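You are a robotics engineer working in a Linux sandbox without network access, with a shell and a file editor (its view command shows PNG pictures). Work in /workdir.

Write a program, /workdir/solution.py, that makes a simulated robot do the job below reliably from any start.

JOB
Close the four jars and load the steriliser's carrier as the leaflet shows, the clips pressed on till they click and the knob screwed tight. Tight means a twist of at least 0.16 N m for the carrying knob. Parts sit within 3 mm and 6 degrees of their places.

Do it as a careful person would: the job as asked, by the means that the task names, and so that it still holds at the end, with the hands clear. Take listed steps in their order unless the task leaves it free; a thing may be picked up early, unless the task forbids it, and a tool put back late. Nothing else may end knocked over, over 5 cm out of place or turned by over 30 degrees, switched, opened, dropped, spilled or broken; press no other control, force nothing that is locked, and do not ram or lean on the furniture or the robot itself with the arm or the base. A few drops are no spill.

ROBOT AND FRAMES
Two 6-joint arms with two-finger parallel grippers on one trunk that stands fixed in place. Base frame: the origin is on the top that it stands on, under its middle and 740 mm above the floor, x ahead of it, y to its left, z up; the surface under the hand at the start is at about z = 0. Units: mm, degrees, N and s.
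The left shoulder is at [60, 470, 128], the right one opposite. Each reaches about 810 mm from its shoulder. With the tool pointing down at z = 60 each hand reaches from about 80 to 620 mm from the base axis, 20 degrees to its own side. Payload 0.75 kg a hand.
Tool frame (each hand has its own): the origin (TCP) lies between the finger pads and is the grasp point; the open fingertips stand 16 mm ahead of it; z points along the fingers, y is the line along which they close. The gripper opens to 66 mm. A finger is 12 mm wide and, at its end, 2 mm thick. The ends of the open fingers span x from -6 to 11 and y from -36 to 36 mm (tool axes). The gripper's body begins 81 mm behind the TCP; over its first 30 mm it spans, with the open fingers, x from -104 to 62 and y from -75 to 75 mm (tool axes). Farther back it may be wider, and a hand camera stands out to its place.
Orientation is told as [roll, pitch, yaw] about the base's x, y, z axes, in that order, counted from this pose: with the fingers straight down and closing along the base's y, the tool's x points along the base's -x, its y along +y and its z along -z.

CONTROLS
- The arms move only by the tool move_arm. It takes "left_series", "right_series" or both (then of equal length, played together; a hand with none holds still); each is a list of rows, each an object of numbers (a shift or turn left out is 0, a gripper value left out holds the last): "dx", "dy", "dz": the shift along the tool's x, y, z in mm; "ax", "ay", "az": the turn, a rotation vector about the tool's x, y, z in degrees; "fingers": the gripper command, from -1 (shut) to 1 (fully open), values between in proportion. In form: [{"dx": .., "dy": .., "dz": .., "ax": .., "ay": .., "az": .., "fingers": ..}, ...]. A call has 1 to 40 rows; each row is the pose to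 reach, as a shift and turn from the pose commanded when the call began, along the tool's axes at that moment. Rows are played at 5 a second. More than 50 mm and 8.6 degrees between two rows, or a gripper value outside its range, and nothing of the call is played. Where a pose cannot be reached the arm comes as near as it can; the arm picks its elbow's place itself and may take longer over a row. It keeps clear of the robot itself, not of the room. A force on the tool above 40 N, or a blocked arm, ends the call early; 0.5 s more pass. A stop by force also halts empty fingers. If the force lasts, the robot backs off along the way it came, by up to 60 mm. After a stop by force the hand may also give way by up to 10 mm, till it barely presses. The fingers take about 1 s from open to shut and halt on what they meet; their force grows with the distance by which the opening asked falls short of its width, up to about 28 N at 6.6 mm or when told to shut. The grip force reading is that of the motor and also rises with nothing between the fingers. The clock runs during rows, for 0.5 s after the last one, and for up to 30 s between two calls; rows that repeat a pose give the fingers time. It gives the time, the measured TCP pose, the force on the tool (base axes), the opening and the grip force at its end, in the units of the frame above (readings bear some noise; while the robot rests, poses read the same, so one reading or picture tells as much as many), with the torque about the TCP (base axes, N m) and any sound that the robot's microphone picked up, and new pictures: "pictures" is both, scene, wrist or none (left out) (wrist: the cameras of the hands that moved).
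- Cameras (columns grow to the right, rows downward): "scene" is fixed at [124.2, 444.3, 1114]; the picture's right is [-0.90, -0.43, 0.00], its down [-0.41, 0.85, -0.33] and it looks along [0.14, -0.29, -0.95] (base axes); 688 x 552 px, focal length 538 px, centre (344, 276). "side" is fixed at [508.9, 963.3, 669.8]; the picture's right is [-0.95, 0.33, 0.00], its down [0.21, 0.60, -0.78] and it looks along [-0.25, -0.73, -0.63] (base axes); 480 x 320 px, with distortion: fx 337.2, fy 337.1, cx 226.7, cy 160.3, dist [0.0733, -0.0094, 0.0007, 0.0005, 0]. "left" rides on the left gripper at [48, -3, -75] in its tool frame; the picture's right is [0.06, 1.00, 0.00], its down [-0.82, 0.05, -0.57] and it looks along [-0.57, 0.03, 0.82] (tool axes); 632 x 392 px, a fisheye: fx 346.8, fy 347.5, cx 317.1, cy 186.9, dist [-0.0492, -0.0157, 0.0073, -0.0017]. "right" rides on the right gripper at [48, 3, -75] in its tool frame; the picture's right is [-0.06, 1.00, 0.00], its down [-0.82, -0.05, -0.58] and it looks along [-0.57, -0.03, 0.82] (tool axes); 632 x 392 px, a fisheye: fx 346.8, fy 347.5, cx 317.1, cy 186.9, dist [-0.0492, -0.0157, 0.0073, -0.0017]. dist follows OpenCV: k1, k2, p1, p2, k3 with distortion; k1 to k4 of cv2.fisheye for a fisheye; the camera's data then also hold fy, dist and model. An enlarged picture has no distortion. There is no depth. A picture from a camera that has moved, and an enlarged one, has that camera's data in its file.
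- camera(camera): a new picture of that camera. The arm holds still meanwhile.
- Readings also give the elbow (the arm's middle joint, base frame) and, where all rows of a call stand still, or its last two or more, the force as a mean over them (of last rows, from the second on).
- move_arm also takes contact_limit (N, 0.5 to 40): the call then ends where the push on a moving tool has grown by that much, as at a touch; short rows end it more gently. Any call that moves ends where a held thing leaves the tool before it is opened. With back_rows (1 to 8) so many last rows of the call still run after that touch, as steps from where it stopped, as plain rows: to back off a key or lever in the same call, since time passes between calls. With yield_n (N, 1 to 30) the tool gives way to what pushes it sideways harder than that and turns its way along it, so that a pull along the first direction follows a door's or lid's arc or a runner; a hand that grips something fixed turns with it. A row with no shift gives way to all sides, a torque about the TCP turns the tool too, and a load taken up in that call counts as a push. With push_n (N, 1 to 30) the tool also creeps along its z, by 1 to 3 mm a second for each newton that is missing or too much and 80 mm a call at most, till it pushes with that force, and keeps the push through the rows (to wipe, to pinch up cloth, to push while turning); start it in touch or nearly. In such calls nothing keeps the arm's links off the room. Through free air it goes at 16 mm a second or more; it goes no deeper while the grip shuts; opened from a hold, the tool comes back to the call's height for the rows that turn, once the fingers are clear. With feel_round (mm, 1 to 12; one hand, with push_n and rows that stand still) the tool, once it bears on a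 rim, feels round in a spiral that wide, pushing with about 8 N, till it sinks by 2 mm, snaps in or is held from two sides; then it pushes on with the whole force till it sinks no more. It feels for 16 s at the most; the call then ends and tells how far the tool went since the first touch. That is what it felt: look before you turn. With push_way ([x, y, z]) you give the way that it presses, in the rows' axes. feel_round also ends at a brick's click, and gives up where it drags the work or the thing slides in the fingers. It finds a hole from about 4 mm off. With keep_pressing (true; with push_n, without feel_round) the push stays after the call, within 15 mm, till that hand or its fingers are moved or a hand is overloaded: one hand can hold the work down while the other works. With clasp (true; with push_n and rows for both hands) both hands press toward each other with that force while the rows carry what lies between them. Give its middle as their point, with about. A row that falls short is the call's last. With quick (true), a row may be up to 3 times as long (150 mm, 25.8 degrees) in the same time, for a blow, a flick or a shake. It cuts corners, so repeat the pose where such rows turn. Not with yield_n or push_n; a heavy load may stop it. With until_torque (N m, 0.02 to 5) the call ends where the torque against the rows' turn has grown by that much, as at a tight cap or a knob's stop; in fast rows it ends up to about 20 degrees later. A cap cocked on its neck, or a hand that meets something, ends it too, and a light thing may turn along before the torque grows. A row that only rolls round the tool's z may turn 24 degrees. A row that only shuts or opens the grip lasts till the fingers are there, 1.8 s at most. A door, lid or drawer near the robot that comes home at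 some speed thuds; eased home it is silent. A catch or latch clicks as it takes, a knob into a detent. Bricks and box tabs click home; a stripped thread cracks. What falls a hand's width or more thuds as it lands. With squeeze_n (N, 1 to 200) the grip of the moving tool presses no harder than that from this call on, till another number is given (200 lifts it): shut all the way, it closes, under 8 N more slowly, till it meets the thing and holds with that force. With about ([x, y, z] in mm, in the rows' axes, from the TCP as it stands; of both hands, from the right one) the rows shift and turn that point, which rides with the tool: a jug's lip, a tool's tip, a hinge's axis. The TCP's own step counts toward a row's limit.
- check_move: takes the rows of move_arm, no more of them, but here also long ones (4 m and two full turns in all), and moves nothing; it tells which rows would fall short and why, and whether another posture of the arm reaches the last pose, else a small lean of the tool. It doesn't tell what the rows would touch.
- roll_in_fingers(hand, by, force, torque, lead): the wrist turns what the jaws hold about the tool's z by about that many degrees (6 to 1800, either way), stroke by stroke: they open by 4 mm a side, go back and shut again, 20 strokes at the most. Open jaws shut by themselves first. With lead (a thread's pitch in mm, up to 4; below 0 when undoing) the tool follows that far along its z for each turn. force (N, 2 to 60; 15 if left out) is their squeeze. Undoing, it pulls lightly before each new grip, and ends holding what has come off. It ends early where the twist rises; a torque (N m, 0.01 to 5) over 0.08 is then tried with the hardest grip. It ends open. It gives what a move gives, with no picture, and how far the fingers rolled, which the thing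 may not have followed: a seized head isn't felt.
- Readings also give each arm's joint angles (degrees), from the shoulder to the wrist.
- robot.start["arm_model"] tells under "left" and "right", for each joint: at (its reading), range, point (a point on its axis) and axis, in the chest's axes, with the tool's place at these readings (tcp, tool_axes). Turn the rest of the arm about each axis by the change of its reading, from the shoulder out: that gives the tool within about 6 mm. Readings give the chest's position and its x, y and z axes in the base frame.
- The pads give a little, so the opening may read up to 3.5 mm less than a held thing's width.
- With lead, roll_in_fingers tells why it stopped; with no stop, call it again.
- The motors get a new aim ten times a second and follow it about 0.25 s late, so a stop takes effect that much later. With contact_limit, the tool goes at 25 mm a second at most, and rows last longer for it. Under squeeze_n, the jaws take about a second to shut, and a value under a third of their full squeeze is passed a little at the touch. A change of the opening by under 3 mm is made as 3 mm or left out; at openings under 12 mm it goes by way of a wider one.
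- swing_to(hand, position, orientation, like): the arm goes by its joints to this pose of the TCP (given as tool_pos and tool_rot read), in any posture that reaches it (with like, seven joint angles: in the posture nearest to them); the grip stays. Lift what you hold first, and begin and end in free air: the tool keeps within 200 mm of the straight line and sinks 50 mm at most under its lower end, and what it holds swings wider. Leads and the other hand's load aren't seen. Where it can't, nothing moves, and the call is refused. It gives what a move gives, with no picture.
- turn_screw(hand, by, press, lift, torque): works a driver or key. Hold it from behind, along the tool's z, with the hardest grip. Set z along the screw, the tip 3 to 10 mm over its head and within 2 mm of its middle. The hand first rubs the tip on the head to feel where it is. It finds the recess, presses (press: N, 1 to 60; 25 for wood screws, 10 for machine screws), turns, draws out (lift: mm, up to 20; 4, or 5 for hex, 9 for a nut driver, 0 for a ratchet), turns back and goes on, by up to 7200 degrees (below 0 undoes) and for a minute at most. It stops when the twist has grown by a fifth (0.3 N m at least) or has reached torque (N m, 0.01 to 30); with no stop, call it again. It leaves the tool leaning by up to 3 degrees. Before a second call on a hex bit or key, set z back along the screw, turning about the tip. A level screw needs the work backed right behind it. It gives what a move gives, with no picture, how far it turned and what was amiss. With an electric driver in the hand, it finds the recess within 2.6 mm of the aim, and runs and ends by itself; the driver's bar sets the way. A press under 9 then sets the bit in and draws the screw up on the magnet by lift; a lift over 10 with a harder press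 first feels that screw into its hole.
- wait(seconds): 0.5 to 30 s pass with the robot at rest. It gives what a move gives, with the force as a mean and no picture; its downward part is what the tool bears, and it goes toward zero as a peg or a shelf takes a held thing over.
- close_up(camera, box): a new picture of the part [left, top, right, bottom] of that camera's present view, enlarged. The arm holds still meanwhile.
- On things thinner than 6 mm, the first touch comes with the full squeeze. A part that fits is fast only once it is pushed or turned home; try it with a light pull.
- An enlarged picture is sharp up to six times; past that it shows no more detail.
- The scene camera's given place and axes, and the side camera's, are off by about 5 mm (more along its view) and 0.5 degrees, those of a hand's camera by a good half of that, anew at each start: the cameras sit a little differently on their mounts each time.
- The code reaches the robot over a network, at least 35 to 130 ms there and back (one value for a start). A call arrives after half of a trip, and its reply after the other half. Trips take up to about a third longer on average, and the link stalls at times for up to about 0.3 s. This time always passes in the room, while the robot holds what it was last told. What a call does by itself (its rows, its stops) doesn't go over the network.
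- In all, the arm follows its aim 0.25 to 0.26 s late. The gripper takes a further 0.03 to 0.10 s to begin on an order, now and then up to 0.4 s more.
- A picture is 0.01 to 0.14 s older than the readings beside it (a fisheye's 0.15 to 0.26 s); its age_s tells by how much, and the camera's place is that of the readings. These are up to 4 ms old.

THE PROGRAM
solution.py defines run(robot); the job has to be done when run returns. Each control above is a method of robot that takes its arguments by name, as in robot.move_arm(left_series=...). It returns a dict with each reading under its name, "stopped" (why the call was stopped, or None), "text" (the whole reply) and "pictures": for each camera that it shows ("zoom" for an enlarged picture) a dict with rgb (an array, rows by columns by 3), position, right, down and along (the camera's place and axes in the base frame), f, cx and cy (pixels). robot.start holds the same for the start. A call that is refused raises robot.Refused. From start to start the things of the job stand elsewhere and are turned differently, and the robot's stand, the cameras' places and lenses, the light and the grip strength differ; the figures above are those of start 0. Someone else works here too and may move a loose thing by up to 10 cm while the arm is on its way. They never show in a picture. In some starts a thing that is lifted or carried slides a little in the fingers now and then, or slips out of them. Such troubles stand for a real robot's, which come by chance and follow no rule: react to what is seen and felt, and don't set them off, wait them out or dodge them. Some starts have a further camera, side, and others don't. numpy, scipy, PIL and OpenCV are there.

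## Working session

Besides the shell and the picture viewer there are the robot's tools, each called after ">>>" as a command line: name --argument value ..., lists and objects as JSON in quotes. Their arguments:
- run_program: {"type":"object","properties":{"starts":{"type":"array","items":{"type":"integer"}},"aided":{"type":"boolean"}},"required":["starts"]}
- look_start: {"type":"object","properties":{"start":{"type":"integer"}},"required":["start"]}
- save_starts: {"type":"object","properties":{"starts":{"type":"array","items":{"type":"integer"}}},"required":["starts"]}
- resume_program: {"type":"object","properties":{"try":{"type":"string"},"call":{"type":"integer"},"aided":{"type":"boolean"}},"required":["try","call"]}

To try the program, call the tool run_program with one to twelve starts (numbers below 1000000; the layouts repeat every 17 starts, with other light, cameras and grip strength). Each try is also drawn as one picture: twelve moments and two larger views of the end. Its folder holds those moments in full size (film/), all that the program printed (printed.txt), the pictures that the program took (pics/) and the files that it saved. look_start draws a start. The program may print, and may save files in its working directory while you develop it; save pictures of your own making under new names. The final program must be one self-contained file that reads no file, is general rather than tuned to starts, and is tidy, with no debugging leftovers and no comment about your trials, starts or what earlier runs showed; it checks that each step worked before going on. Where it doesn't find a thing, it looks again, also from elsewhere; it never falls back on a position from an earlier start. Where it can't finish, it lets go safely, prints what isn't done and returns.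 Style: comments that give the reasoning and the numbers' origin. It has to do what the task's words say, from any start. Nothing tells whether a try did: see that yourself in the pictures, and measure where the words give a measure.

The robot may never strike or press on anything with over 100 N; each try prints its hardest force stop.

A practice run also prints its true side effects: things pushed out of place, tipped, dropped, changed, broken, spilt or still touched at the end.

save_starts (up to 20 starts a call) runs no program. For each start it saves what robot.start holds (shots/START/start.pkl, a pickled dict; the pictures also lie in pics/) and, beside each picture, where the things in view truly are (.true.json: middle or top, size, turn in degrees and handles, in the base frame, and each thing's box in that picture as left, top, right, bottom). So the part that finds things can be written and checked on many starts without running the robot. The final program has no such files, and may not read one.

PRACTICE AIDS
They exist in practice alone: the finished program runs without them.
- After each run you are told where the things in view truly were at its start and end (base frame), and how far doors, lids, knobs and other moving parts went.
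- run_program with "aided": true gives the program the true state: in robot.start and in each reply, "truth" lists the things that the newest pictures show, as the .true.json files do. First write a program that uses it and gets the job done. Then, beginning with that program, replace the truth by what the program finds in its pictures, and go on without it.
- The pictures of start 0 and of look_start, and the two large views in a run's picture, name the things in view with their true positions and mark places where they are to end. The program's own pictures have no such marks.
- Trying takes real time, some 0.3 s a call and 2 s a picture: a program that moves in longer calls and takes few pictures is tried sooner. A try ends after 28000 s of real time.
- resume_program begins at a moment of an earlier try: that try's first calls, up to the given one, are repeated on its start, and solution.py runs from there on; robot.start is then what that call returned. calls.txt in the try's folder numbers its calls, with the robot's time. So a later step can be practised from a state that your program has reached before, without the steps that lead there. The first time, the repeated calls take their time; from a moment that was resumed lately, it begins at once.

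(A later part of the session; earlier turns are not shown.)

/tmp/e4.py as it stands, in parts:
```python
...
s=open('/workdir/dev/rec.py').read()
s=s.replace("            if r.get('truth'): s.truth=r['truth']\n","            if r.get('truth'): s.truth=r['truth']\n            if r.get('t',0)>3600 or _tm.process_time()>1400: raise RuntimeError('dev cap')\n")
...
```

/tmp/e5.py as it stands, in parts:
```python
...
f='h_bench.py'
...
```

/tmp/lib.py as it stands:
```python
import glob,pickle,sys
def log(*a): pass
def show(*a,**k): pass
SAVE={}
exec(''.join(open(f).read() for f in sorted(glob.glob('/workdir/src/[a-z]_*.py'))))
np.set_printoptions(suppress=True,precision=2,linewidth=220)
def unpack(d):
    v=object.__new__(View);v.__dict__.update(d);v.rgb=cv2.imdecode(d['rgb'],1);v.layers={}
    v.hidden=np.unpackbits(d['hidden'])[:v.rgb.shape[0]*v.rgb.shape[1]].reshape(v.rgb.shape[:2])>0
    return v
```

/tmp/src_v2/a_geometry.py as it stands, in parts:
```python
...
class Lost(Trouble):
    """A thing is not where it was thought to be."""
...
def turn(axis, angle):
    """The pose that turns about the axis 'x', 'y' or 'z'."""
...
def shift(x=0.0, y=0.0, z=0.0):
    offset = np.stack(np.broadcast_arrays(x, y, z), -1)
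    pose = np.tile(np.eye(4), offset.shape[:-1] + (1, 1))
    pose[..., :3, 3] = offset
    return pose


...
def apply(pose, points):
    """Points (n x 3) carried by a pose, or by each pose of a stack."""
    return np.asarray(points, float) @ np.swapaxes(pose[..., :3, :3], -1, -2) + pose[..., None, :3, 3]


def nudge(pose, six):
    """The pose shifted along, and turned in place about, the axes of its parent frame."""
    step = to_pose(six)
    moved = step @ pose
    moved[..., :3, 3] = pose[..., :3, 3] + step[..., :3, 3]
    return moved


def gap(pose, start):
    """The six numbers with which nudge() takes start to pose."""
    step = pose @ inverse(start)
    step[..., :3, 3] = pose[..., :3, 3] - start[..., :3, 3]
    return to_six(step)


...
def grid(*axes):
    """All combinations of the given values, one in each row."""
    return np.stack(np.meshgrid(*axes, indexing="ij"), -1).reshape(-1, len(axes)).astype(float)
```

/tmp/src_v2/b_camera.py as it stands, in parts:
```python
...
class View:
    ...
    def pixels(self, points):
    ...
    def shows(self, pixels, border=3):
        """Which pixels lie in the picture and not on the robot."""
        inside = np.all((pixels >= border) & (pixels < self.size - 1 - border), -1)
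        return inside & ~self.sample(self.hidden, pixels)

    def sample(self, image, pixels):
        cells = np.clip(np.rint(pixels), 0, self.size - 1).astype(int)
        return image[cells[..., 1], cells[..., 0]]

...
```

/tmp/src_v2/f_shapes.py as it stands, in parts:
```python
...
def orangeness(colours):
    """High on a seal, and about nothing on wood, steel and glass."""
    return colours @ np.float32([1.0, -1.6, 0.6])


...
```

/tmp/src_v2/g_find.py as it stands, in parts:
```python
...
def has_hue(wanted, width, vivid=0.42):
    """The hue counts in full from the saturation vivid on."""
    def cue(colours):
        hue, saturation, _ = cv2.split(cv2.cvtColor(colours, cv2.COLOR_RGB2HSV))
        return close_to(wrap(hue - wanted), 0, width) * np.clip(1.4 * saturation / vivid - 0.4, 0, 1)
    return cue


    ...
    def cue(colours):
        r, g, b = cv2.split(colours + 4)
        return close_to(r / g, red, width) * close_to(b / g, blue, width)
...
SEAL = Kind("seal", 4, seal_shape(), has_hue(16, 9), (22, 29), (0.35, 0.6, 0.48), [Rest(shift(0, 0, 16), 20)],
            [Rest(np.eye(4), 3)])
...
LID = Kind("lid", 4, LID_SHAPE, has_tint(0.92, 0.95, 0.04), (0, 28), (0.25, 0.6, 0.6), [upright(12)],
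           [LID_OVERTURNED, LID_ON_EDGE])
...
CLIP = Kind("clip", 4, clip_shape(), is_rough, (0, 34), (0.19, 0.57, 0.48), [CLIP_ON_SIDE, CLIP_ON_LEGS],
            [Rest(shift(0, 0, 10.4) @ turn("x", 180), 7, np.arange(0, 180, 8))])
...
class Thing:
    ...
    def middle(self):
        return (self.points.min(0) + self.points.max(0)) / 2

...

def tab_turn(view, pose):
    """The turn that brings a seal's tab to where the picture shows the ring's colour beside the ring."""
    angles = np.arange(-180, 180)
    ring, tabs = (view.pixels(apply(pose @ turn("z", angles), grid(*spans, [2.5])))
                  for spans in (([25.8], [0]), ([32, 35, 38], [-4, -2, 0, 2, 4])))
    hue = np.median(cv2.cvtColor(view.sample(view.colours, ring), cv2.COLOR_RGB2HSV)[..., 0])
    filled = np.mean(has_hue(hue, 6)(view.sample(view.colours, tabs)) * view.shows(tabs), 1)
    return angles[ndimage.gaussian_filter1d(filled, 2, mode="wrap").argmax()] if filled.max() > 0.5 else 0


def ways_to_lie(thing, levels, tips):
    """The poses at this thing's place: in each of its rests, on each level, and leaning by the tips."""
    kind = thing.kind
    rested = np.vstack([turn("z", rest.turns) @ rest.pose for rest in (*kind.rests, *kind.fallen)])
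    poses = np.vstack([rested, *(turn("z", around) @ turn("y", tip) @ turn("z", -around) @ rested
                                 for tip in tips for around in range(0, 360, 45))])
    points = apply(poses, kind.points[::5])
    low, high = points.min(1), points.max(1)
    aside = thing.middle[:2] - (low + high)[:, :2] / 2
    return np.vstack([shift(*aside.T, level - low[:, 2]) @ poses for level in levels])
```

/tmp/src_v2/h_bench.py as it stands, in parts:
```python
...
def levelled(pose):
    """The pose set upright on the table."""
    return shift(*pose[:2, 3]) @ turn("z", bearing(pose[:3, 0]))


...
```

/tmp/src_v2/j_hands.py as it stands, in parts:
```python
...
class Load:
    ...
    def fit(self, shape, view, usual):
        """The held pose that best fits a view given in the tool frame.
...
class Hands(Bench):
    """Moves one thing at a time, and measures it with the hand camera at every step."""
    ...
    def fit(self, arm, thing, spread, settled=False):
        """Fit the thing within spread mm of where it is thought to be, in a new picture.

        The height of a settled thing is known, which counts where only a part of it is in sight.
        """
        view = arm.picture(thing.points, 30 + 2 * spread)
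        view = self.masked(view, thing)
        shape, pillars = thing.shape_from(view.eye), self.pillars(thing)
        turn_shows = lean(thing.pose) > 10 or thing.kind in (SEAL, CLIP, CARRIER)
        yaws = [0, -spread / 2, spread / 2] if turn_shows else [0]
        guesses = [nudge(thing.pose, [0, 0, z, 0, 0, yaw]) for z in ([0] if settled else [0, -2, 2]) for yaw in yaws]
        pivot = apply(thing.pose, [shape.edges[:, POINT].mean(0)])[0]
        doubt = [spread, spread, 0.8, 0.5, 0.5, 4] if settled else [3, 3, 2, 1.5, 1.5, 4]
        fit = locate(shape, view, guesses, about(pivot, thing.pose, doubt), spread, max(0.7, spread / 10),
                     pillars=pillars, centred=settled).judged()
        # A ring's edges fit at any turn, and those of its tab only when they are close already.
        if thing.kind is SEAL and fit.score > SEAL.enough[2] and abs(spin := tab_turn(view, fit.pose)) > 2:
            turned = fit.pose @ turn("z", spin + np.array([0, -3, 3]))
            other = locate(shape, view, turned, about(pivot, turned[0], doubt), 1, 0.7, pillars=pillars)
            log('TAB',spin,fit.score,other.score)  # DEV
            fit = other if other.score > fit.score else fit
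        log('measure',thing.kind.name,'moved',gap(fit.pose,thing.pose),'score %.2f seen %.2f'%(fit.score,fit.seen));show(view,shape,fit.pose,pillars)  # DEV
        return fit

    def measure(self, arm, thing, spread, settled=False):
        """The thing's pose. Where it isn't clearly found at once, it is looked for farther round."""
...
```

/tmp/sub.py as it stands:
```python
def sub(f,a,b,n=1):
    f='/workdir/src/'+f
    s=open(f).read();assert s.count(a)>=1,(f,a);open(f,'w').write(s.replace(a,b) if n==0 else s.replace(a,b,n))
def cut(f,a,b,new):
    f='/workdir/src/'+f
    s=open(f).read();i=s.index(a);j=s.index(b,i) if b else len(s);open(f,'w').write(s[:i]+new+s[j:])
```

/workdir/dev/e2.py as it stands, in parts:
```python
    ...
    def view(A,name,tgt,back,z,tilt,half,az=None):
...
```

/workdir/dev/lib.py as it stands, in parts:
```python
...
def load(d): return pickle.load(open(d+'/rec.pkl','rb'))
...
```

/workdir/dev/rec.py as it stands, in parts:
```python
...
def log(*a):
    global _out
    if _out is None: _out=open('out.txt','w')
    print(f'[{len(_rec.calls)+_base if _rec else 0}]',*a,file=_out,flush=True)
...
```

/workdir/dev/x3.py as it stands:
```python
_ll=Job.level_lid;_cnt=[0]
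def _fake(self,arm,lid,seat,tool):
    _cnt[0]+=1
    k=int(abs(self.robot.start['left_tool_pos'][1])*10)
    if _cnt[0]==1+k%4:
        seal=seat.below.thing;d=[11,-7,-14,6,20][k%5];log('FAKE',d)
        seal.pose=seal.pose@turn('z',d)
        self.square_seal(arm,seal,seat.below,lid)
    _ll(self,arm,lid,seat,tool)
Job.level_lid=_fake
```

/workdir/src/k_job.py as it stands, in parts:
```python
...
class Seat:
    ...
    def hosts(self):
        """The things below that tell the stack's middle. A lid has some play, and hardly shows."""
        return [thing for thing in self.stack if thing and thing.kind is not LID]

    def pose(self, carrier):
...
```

```bash
cd /workdir && cat > /tmp/t2.py <<'EOF'
exec(open('/tmp/lib.py').read())
R=pickle.load(open('/tmp/tabs.pkl','rb'))
angles=np.arange(-180,180)
def old(ring,rs,tab,ts):
    hue=np.median(cv2.cvtColor(ring,cv2.COLOR_RGB2HSV)[...,0]);return np.mean(has_hue(hue,6)(tab)*ts,1)
def fixed(ring,rs,tab,ts): return np.mean(has_hue(17,6)(tab)*ts,1)
def fixed9(ring,rs,tab,ts): return np.mean(SEAL.cue(tab)*ts,1)
def pale(ring,rs,tab,ts): return np.mean(has_hue(19,8,0.3)(tab)*ts,1)
def both(ring,rs,tab,ts): return np.mean(has_hue(18,7)(tab)*np.clip(orangeness(tab)/25,0,1)*ts,1)
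for f in(old,fixed,fixed9,pale,both):
  for thr in(0.5,0.3,0.2):
    line=f'{f.__name__:7s}{thr}'
    for st in('bare','lidhost','underlid','clip','underclip'):
        res=[]
        for run,c,stage,score,seen,ring,rs,tab,ts in R:
            if stage==st and score>0.66 and seen>0.1:
                fl=f(ring,rs,tab,ts);a=angles[ndimage.gaussian_filter1d(fl,2,mode='wrap').argmax()]
                res.append(0 if fl.max()<=thr else 1 if abs(a)<=3 else 2)
        line+=f'  {st} none/ok/false {np.bincount(res,minlength=3)}'
    print(line)
EOF
python3 /tmp/t2.py
```

```text
old    0.5  bare none/ok/false [  0 678   0]  lidhost none/ok/false [ 19 173   0]  underlid none/ok/false [37 11  0]  clip none/ok/false [121  52   0]  underclip none/ok/false [162   9   6]
old    0.3  bare none/ok/false [  0 678   0]  lidhost none/ok/false [ 18 173   1]  underlid none/ok/false [19 29  0]  clip none/ok/false [ 45 128   0]  underclip none/ok/false [132  37   8]
old    0.2  bare none/ok/false [  0 678   0]  lidhost none/ok/false [ 17 173   2]  underlid none/ok/false [11 36  1]  clip none/ok/false [ 19 154   0]  underclip none/ok/false [100  67  10]
fixed  0.5  bare none/ok/false [  0 678   0]  lidhost none/ok/false [  7 185   0]  underlid none/ok/false [11 37  0]  clip none/ok/false [ 11 162   0]  underclip none/ok/false [90 87  0]
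fixed  0.3  bare none/ok/false [  0 678   0]  lidhost none/ok/false [  6 185   1]  underlid none/ok/false [ 3 44  1]  clip none/ok/false [  5 166   2]  underclip none/ok/false [ 51 122   4]
fixed  0.2  bare none/ok/false [  0 678   0]  lidhost none/ok/false [  5 186   1]  underlid none/ok/false [ 3 44  1]  clip none/ok/false [  4 166   3]  underclip none/ok/false [ 47 125   5]
fixed9 0.5  bare none/ok/false [  0 678   0]  lidhost none/ok/false [  7 184   1]  underlid none/ok/false [11 37  0]  clip none/ok/false [ 11 162   0]  underclip none/ok/false [87 87  3]
fixed9 0.3  bare none/ok/false [  0 678   0]  lidhost none/ok/false [  6 184   2]  underlid none/ok/false [ 3 43  2]  clip none/ok/false [  4 167   2]  underclip none/ok/false [ 49 117  11]
fixed9 0.2  bare none/ok/false [  0 678   0]  lidhost none/ok/false [  5 184   3]  underlid none/ok/false [ 2 43  3]  clip none/ok/false [  3 168   2]  underclip none/ok/false [ 45 119  13]
pale   0.5  bare none/ok/false [  0 678   0]  lidhost none/ok/false [  7 185   0]  underlid none/ok/false [10 37  1]  clip none/ok/false [ 10 163   0]  underclip none/ok/false [81 94  2]
pale   0.3  bare none/ok/false [  0 678   0]  lidhost none/ok/false [  6 185   1]  underlid none/ok/false [ 2 43  3]  clip none/ok/false [  4 167   2]  underclip none/ok/false [ 46 121  10]
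pale   0.2  bare none/ok/false [  0 678   0]  lidhost none/ok/false [  5 185   2]  underlid none/ok/false [ 2 43  3]  clip none/ok/false [  3 168   2]  underclip none/ok/false [ 44 122  11]
both   0.5  bare none/ok/false [  0 678   0]  lidhost none/ok/false [  7 185   0]  underlid none/ok/false [11 37  0]  clip none/ok/false [ 12 161   0]  underclip none/ok/false [90 87  0]
both   0.3  bare none/ok/false [  0 678   0]  lidhost none/ok/false [  6 185   1]  underlid none/ok/false [ 3 45  0]  clip none/ok/false [  5 167   1]  underclip none/ok/false [ 49 124   4]
both   0.2  bare none/ok/false [  0 678   0]  lidhost none/ok/false [  5 185   2]  underlid none/ok/false [ 3 45  0]  clip none/ok/false [  4 167   2]  underclip none/ok/false [ 47 125   5]
```

```bash
cd /workdir && python3 - <<'EOF'
exec(open('dev/sub.py').read())
cut('g_find.py','def tab_turn(view, pose):','def ways_to_lie','''def tab_turn(view, pose):
    """The turn that brings a seal's tab to where the picture shows its colour beside the ring.

    Seen through a lid the colour is too pale, so the outer third of the tab has to do.
    """
    angles = np.arange(-180, 180)
    tabs = view.pixels(apply(pose @ turn("z", angles), grid([32, 35, 38], [-4, -2, 0, 2, 4], [2.5])))
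    filled = np.mean(has_hue(17, 6)(view.sample(view.colours, tabs)) * view.shows(tabs), 1)
    return angles[ndimage.gaussian_filter1d(filled, 2, mode="wrap").argmax()] if filled.max() > 0.3 else 0


''')
sub('j_hands.py','fit.score > SEAL.enough[2] and abs(spin','fit.score > 0.3 and abs(spin')
EOF
sed -n 218,240p src/g_find.py
cat > /tmp/t3.py <<'EOF'
exec(open('/tmp/lib.py').read())
S=pickle.load(open('/tmp/seals.pkl','rb'))
class A:
    def picture(s,*a): return s.view
class H(Hands):
    def __init__(s): pass
    def masked(s,v,t): return v
    def pillars(s,t): return s.pil
h=H();h.glimpsed=set();a=A();rng=np.random.default_rng(0)
import collections
res=collections.defaultdict(list)
for i,(run,c,stage,score,seen,v,pose,pil) in enumerate(S):
    if stage not in sys.argv[1:] or seen<0.1: continue
    a.view=unpack(v);h.pil=pil
    base=h.fit(a,Thing(SEAL,pose),3,True)
    if abs(gap(base.pose,pose)[5])>2.5 or base.score<0.58: print('base',run,c,stage,score,seen,'->',round(base.score,2),gap(base.pose,pose))
    if stage=='clip':
        l=h.fit(a,Thing(LID,shift(0,0,-2.9)@levelled(pose)@shift(0,0,pose[2,3])),3,True);res['lid'].append([l.score,*(l.pose-base.pose)[:2,3]])
    d=rng.choice([-20,-11,-6,6,11,20])
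    try: e=gap(h.measure(a,Thing(SEAL,nudge(base.pose,[*rng.normal(size=2),0,0,0,d])),3,True),base.pose)[5]
    except Lost: e=999
    res[stage].append(e)
    if abs(e)>2 and stage!='underclip': print('  miss',run,c,stage,d,round(e,1),round(base.score,2),seen)
for k,v in res.items():
    v=np.array(v)
    print(k,len(v),np.mean(np.abs(v)<2) if k!='lid' else np.percentile(v,[0,2,10,50,90,100],axis=0))
EOF
time python3 /tmp/t3.py underlid clip lidhost underclip
```

```text
    return [(thing, margin) for i, (thing, margin, _) in enumerate(found)
            if not any(thing.near(better, 25) for better, _, _ in found[:i])]


def tab_turn(view, pose):
    """The turn that brings a seal's tab to where the picture shows its colour beside the ring.

    Seen through a lid the colour is too pale, so the outer third of the tab has to do.
    """
    angles = np.arange(-180, 180)
    tabs = view.pixels(apply(pose @ turn("z", angles), grid([32, 35, 38], [-4, -2, 0, 2, 4], [2.5])))
    filled = np.mean(has_hue(17, 6)(view.sample(view.colours, tabs)) * view.shows(tabs), 1)
    return angles[ndimage.gaussian_filter1d(filled, 2, mode="wrap").argmax()] if filled.max() > 0.3 else 0


def ways_to_lie(thing, levels, tips):
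    """The poses at this thing's place: in each of its rests, on each level, and leaning by the tips."""
    kind = thing.kind
    rested = np.vstack([turn("z", rest.turns) @ rest.pose for rest in (*kind.rests, *kind.fallen)])
    poses = np.vstack([rested, *(turn("z", around) @ turn("y", tip) @ turn("z", -around) @ rested
                                 for tip in tips for around in range(0, 360, 45))])
    points = apply(poses, kind.points[::5])
    low, high = points.min(1), points.max(1)
base 053_start318 686 underclip 0.5 0.49 -> 0.49 [ 1.12 -0.2  -0.43 -0.01  0.02  0.08]
  miss 053_start321 564 lidhost 20 19.9 0.98 0.43
  miss 053_start327 587 lidhost 6 3.4 0.94 1.0
  miss 054_start330 473 lidhost 11 10.8 0.99 0.37
  miss 054_start331 731 clip 20 20.0 0.76 0.56
  miss 054_start332 581 lidhost 6 2.4 0.98 1.0
  miss 054_start334 537 lidhost 6 6.3 0.99 0.41
base 054_start335 667 underclip 0.35 0.95 -> 0.36 [ 0.03  0.26 -0.29  0.12 -0.1  -0.04]
  miss 054_start338 594 lidhost -6 -2.0 0.98 0.53
  miss 054_start340 638 clip -11 -10.6 0.75 0.54
  miss 060_start354 502 lidhost 20 999 0.98 0.32
  miss 060_start357 691 clip -20 -19.9 0.78 0.72
base 060_start360 945 lidhost 0.09 1.0 -> 0.1 [ 0.32  0.2   0.05 -0.02 -0.04 -1.71]
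  miss 060_start360 945 lidhost 20 999 0.1 1.0
base 060_start360 947 lidhost 0.11 1.0 -> 0.11 [ 0.03 -0.04 -0.04 -0.03 -0.02 -0.13]
  miss 060_start360 947 lidhost 11 999 0.11 1.0
base 060_start360 1135 clip 0.41 0.74 -> 0.59 [ 0.05 -0.   -0.24 -0.1  -0.13 10.82]
base 060_start360 1137 clip 0.39 0.73 -> 0.58 [ 0.43 -0.02  0.61 -0.13 -0.13 10.64]
base 060_start360 1159 underclip 0.53 0.65 -> 0.57 [ 0.47  0.42 -0.38 -0.04 -0.02  6.99]
base 060_start360 1202 underclip 0.5 0.75 -> 0.81 [ 0.03 -0.16  0.21 -0.15 -0.51 10.52]
  miss 060_start360 1411 clip 6 5.9 0.76 0.61
  miss 060_start364 738 clip -6 -6.4 0.75 0.56
base 062_start366 525 underlid 0.58 1.0 -> 0.81 [-0.02 -0.05 -0.26 -0.52  0.4  -9.23]
base 062_start366 659 clip 0.58 1.0 -> 0.75 [-0.04 -0.   -0.29 -0.04  0.01 -8.61]
base 062_start366 661 clip 0.49 1.0 -> 0.65 [-0.11  0.11 -0.76  0.09 -0.17 -8.19]
base 062_start366 678 underclip 0.56 0.47 -> 0.89 [ 0.17  0.03 -0.32 -0.06 -0.08 -8.02]
  miss 062_start367 562 underlid 20 -3.0 0.66 1.0
  miss 062_start367 667 underlid 20 21.2 0.85 1.0
base 062_start367 764 clip 0.58 1.0 -> 0.74 [ 0.04 -0.01 -0.11 -0.17 -0.04 -4.26]
base 062_start368 443 lidhost 0.56 1.0 -> 0.75 [ 0.04  0.01 -0.24 -0.15 -0.43  5.67]
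  miss 062_start368 563 underlid 11 11.4 0.79 1.0
  miss 062_start368 582 lidhost -20 -20.1 0.99 0.45
  miss 062_start369 612 underlid 11 10.1 0.61 1.0
base 062_start369 824 clip 0.39 1.0 -> 0.61 [  0.    -0.41  -1.44  -0.06   0.09 -12.77]
base 062_start369 826 clip 0.38 1.0 -> 0.59 [ -0.27  -0.47  -1.4    0.02   0.07 -11.38]
base 062_start369 945 clip 0.38 1.0 -> 0.61 [ -0.04  -0.47  -1.47   0.05   0.09 -10.76]
base 062_start369 947 clip 0.35 1.0 -> 0.58 [ -0.68  -0.34  -1.65   0.09   0.04 -11.11]
base 062_start369 989 clip 0.4 1.0 -> 0.6 [ -0.05   0.06  -0.28   0.18   0.2  -12.34]
base 062_start369 991 clip 0.39 1.0 -> 0.59 [ -0.35   0.04  -0.12   0.15   0.19 -12.81]
base 062_start370 486 underlid 0.6 1.0 -> 0.76 [ 0.   -0.04 -0.07 -0.26 -0.34 -5.7 ]
base 062_start370 919 clip 0.53 1.0 -> 0.57 [-0.39 -0.3  -0.81 -0.01 -0.18 -2.81]
base 062_start370 938 underclip 0.6 0.48 -> 0.88 [ 0.1  -0.01 -0.18 -0.05 -0.05 -4.71]
base 062_start371 548 lidhost 0.54 1.0 -> 0.72 [-0.04  0.01 -0.14 -0.03  0.05  4.72]
  miss 062_start372 588 lidhost -6 -4.2 0.98 0.49
base 062_start373 513 underlid 0.63 1.0 -> 0.82 [ -0.06  -0.13  -0.36  -0.26  -0.14 -11.64]
  miss 062_start373 572 lidhost -20 -20.4 0.99 0.29
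base 062_start373 1039 clip 0.49 0.67 -> 0.79 [  0.04  -0.03   0.08  -0.02  -0.07 -11.49]
base 062_start373 1056 underclip 0.54 0.61 -> 0.82 [ -0.02  -0.07   0.03  -0.05  -0.08 -11.22]
base 062_start374 513 underlid 0.59 1.0 -> 0.78 [  0.01  -0.     0.06  -0.34  -0.22 -19.32]
  miss 062_start374 615 underlid 20 20.2 0.84 1.0
  miss 062_start374 633 clip 6 7.6 0.73 0.53
base 062_start374 650 underclip 0.72 0.45 -> 0.81 [  0.02  -0.03   0.03  -0.21  -0.14 -19.77]
  miss 062_start376 548 underlid -6 -8.0 0.75 1.0
  miss 062_start376 602 lidhost -6 -6.6 0.94 0.39
base 062_start377 456 underlid 0.64 1.0 -> 0.83 [-0.   -0.01 -0.14  0.14 -0.35  5.8 ]
lidhost 200 0.935
lid 209 [[ 0.61 -1.32 -2.58]
 [ 0.81 -0.82 -1.67]
 [ 0.86 -0.54 -1.11]
 [ 0.91  0.14 -0.38]
 [ 0.94  0.85  0.48]
 [ 0.97  2.26  1.75]]
clip 209 0.9712918660287081
underclip 191 0.680628272251309
underlid 56 0.8928571428571429
real	2m7.228s
user	2m0.841s
sys	0m5.003s
```

```bash
cd /workdir && python3 - <<'EOF'
exec(open('dev/sub.py').read())
sub('k_job.py','''        """The things below that tell the stack's middle. A lid has some play, and hardly shows."""
        return [thing for thing in self.stack if thing and thing.kind is not LID]
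''','''        """The things below, which tell the stack's middle. The seal does so best, since a lid has some play."""
        return sorted(filter(None, self.stack), key=lambda thing: thing.kind is not SEAL)
''')
EOF
cat >> dev/x3.py <<'EOF'
_ms=Hands.measure;_nc=[0]
def _fake2(self,arm,thing,spread,settled=False):
    if thing.kind is SEAL and self.load and self.load.thing.kind is CLIP and len([t for t in self.seated if t.kind is CLIP])%2:
        log('FAKE2');raise Lost(thing)
    return _ms(self,arm,thing,spread,settled)
Hands.measure=_fake2
EOF
./mk.sh dev/x3.py; rm -f /tmp/seals.pkl; df -h /workdir | tail -1
```

```text
/dev/vda        252G   68G   14G  83% /
```

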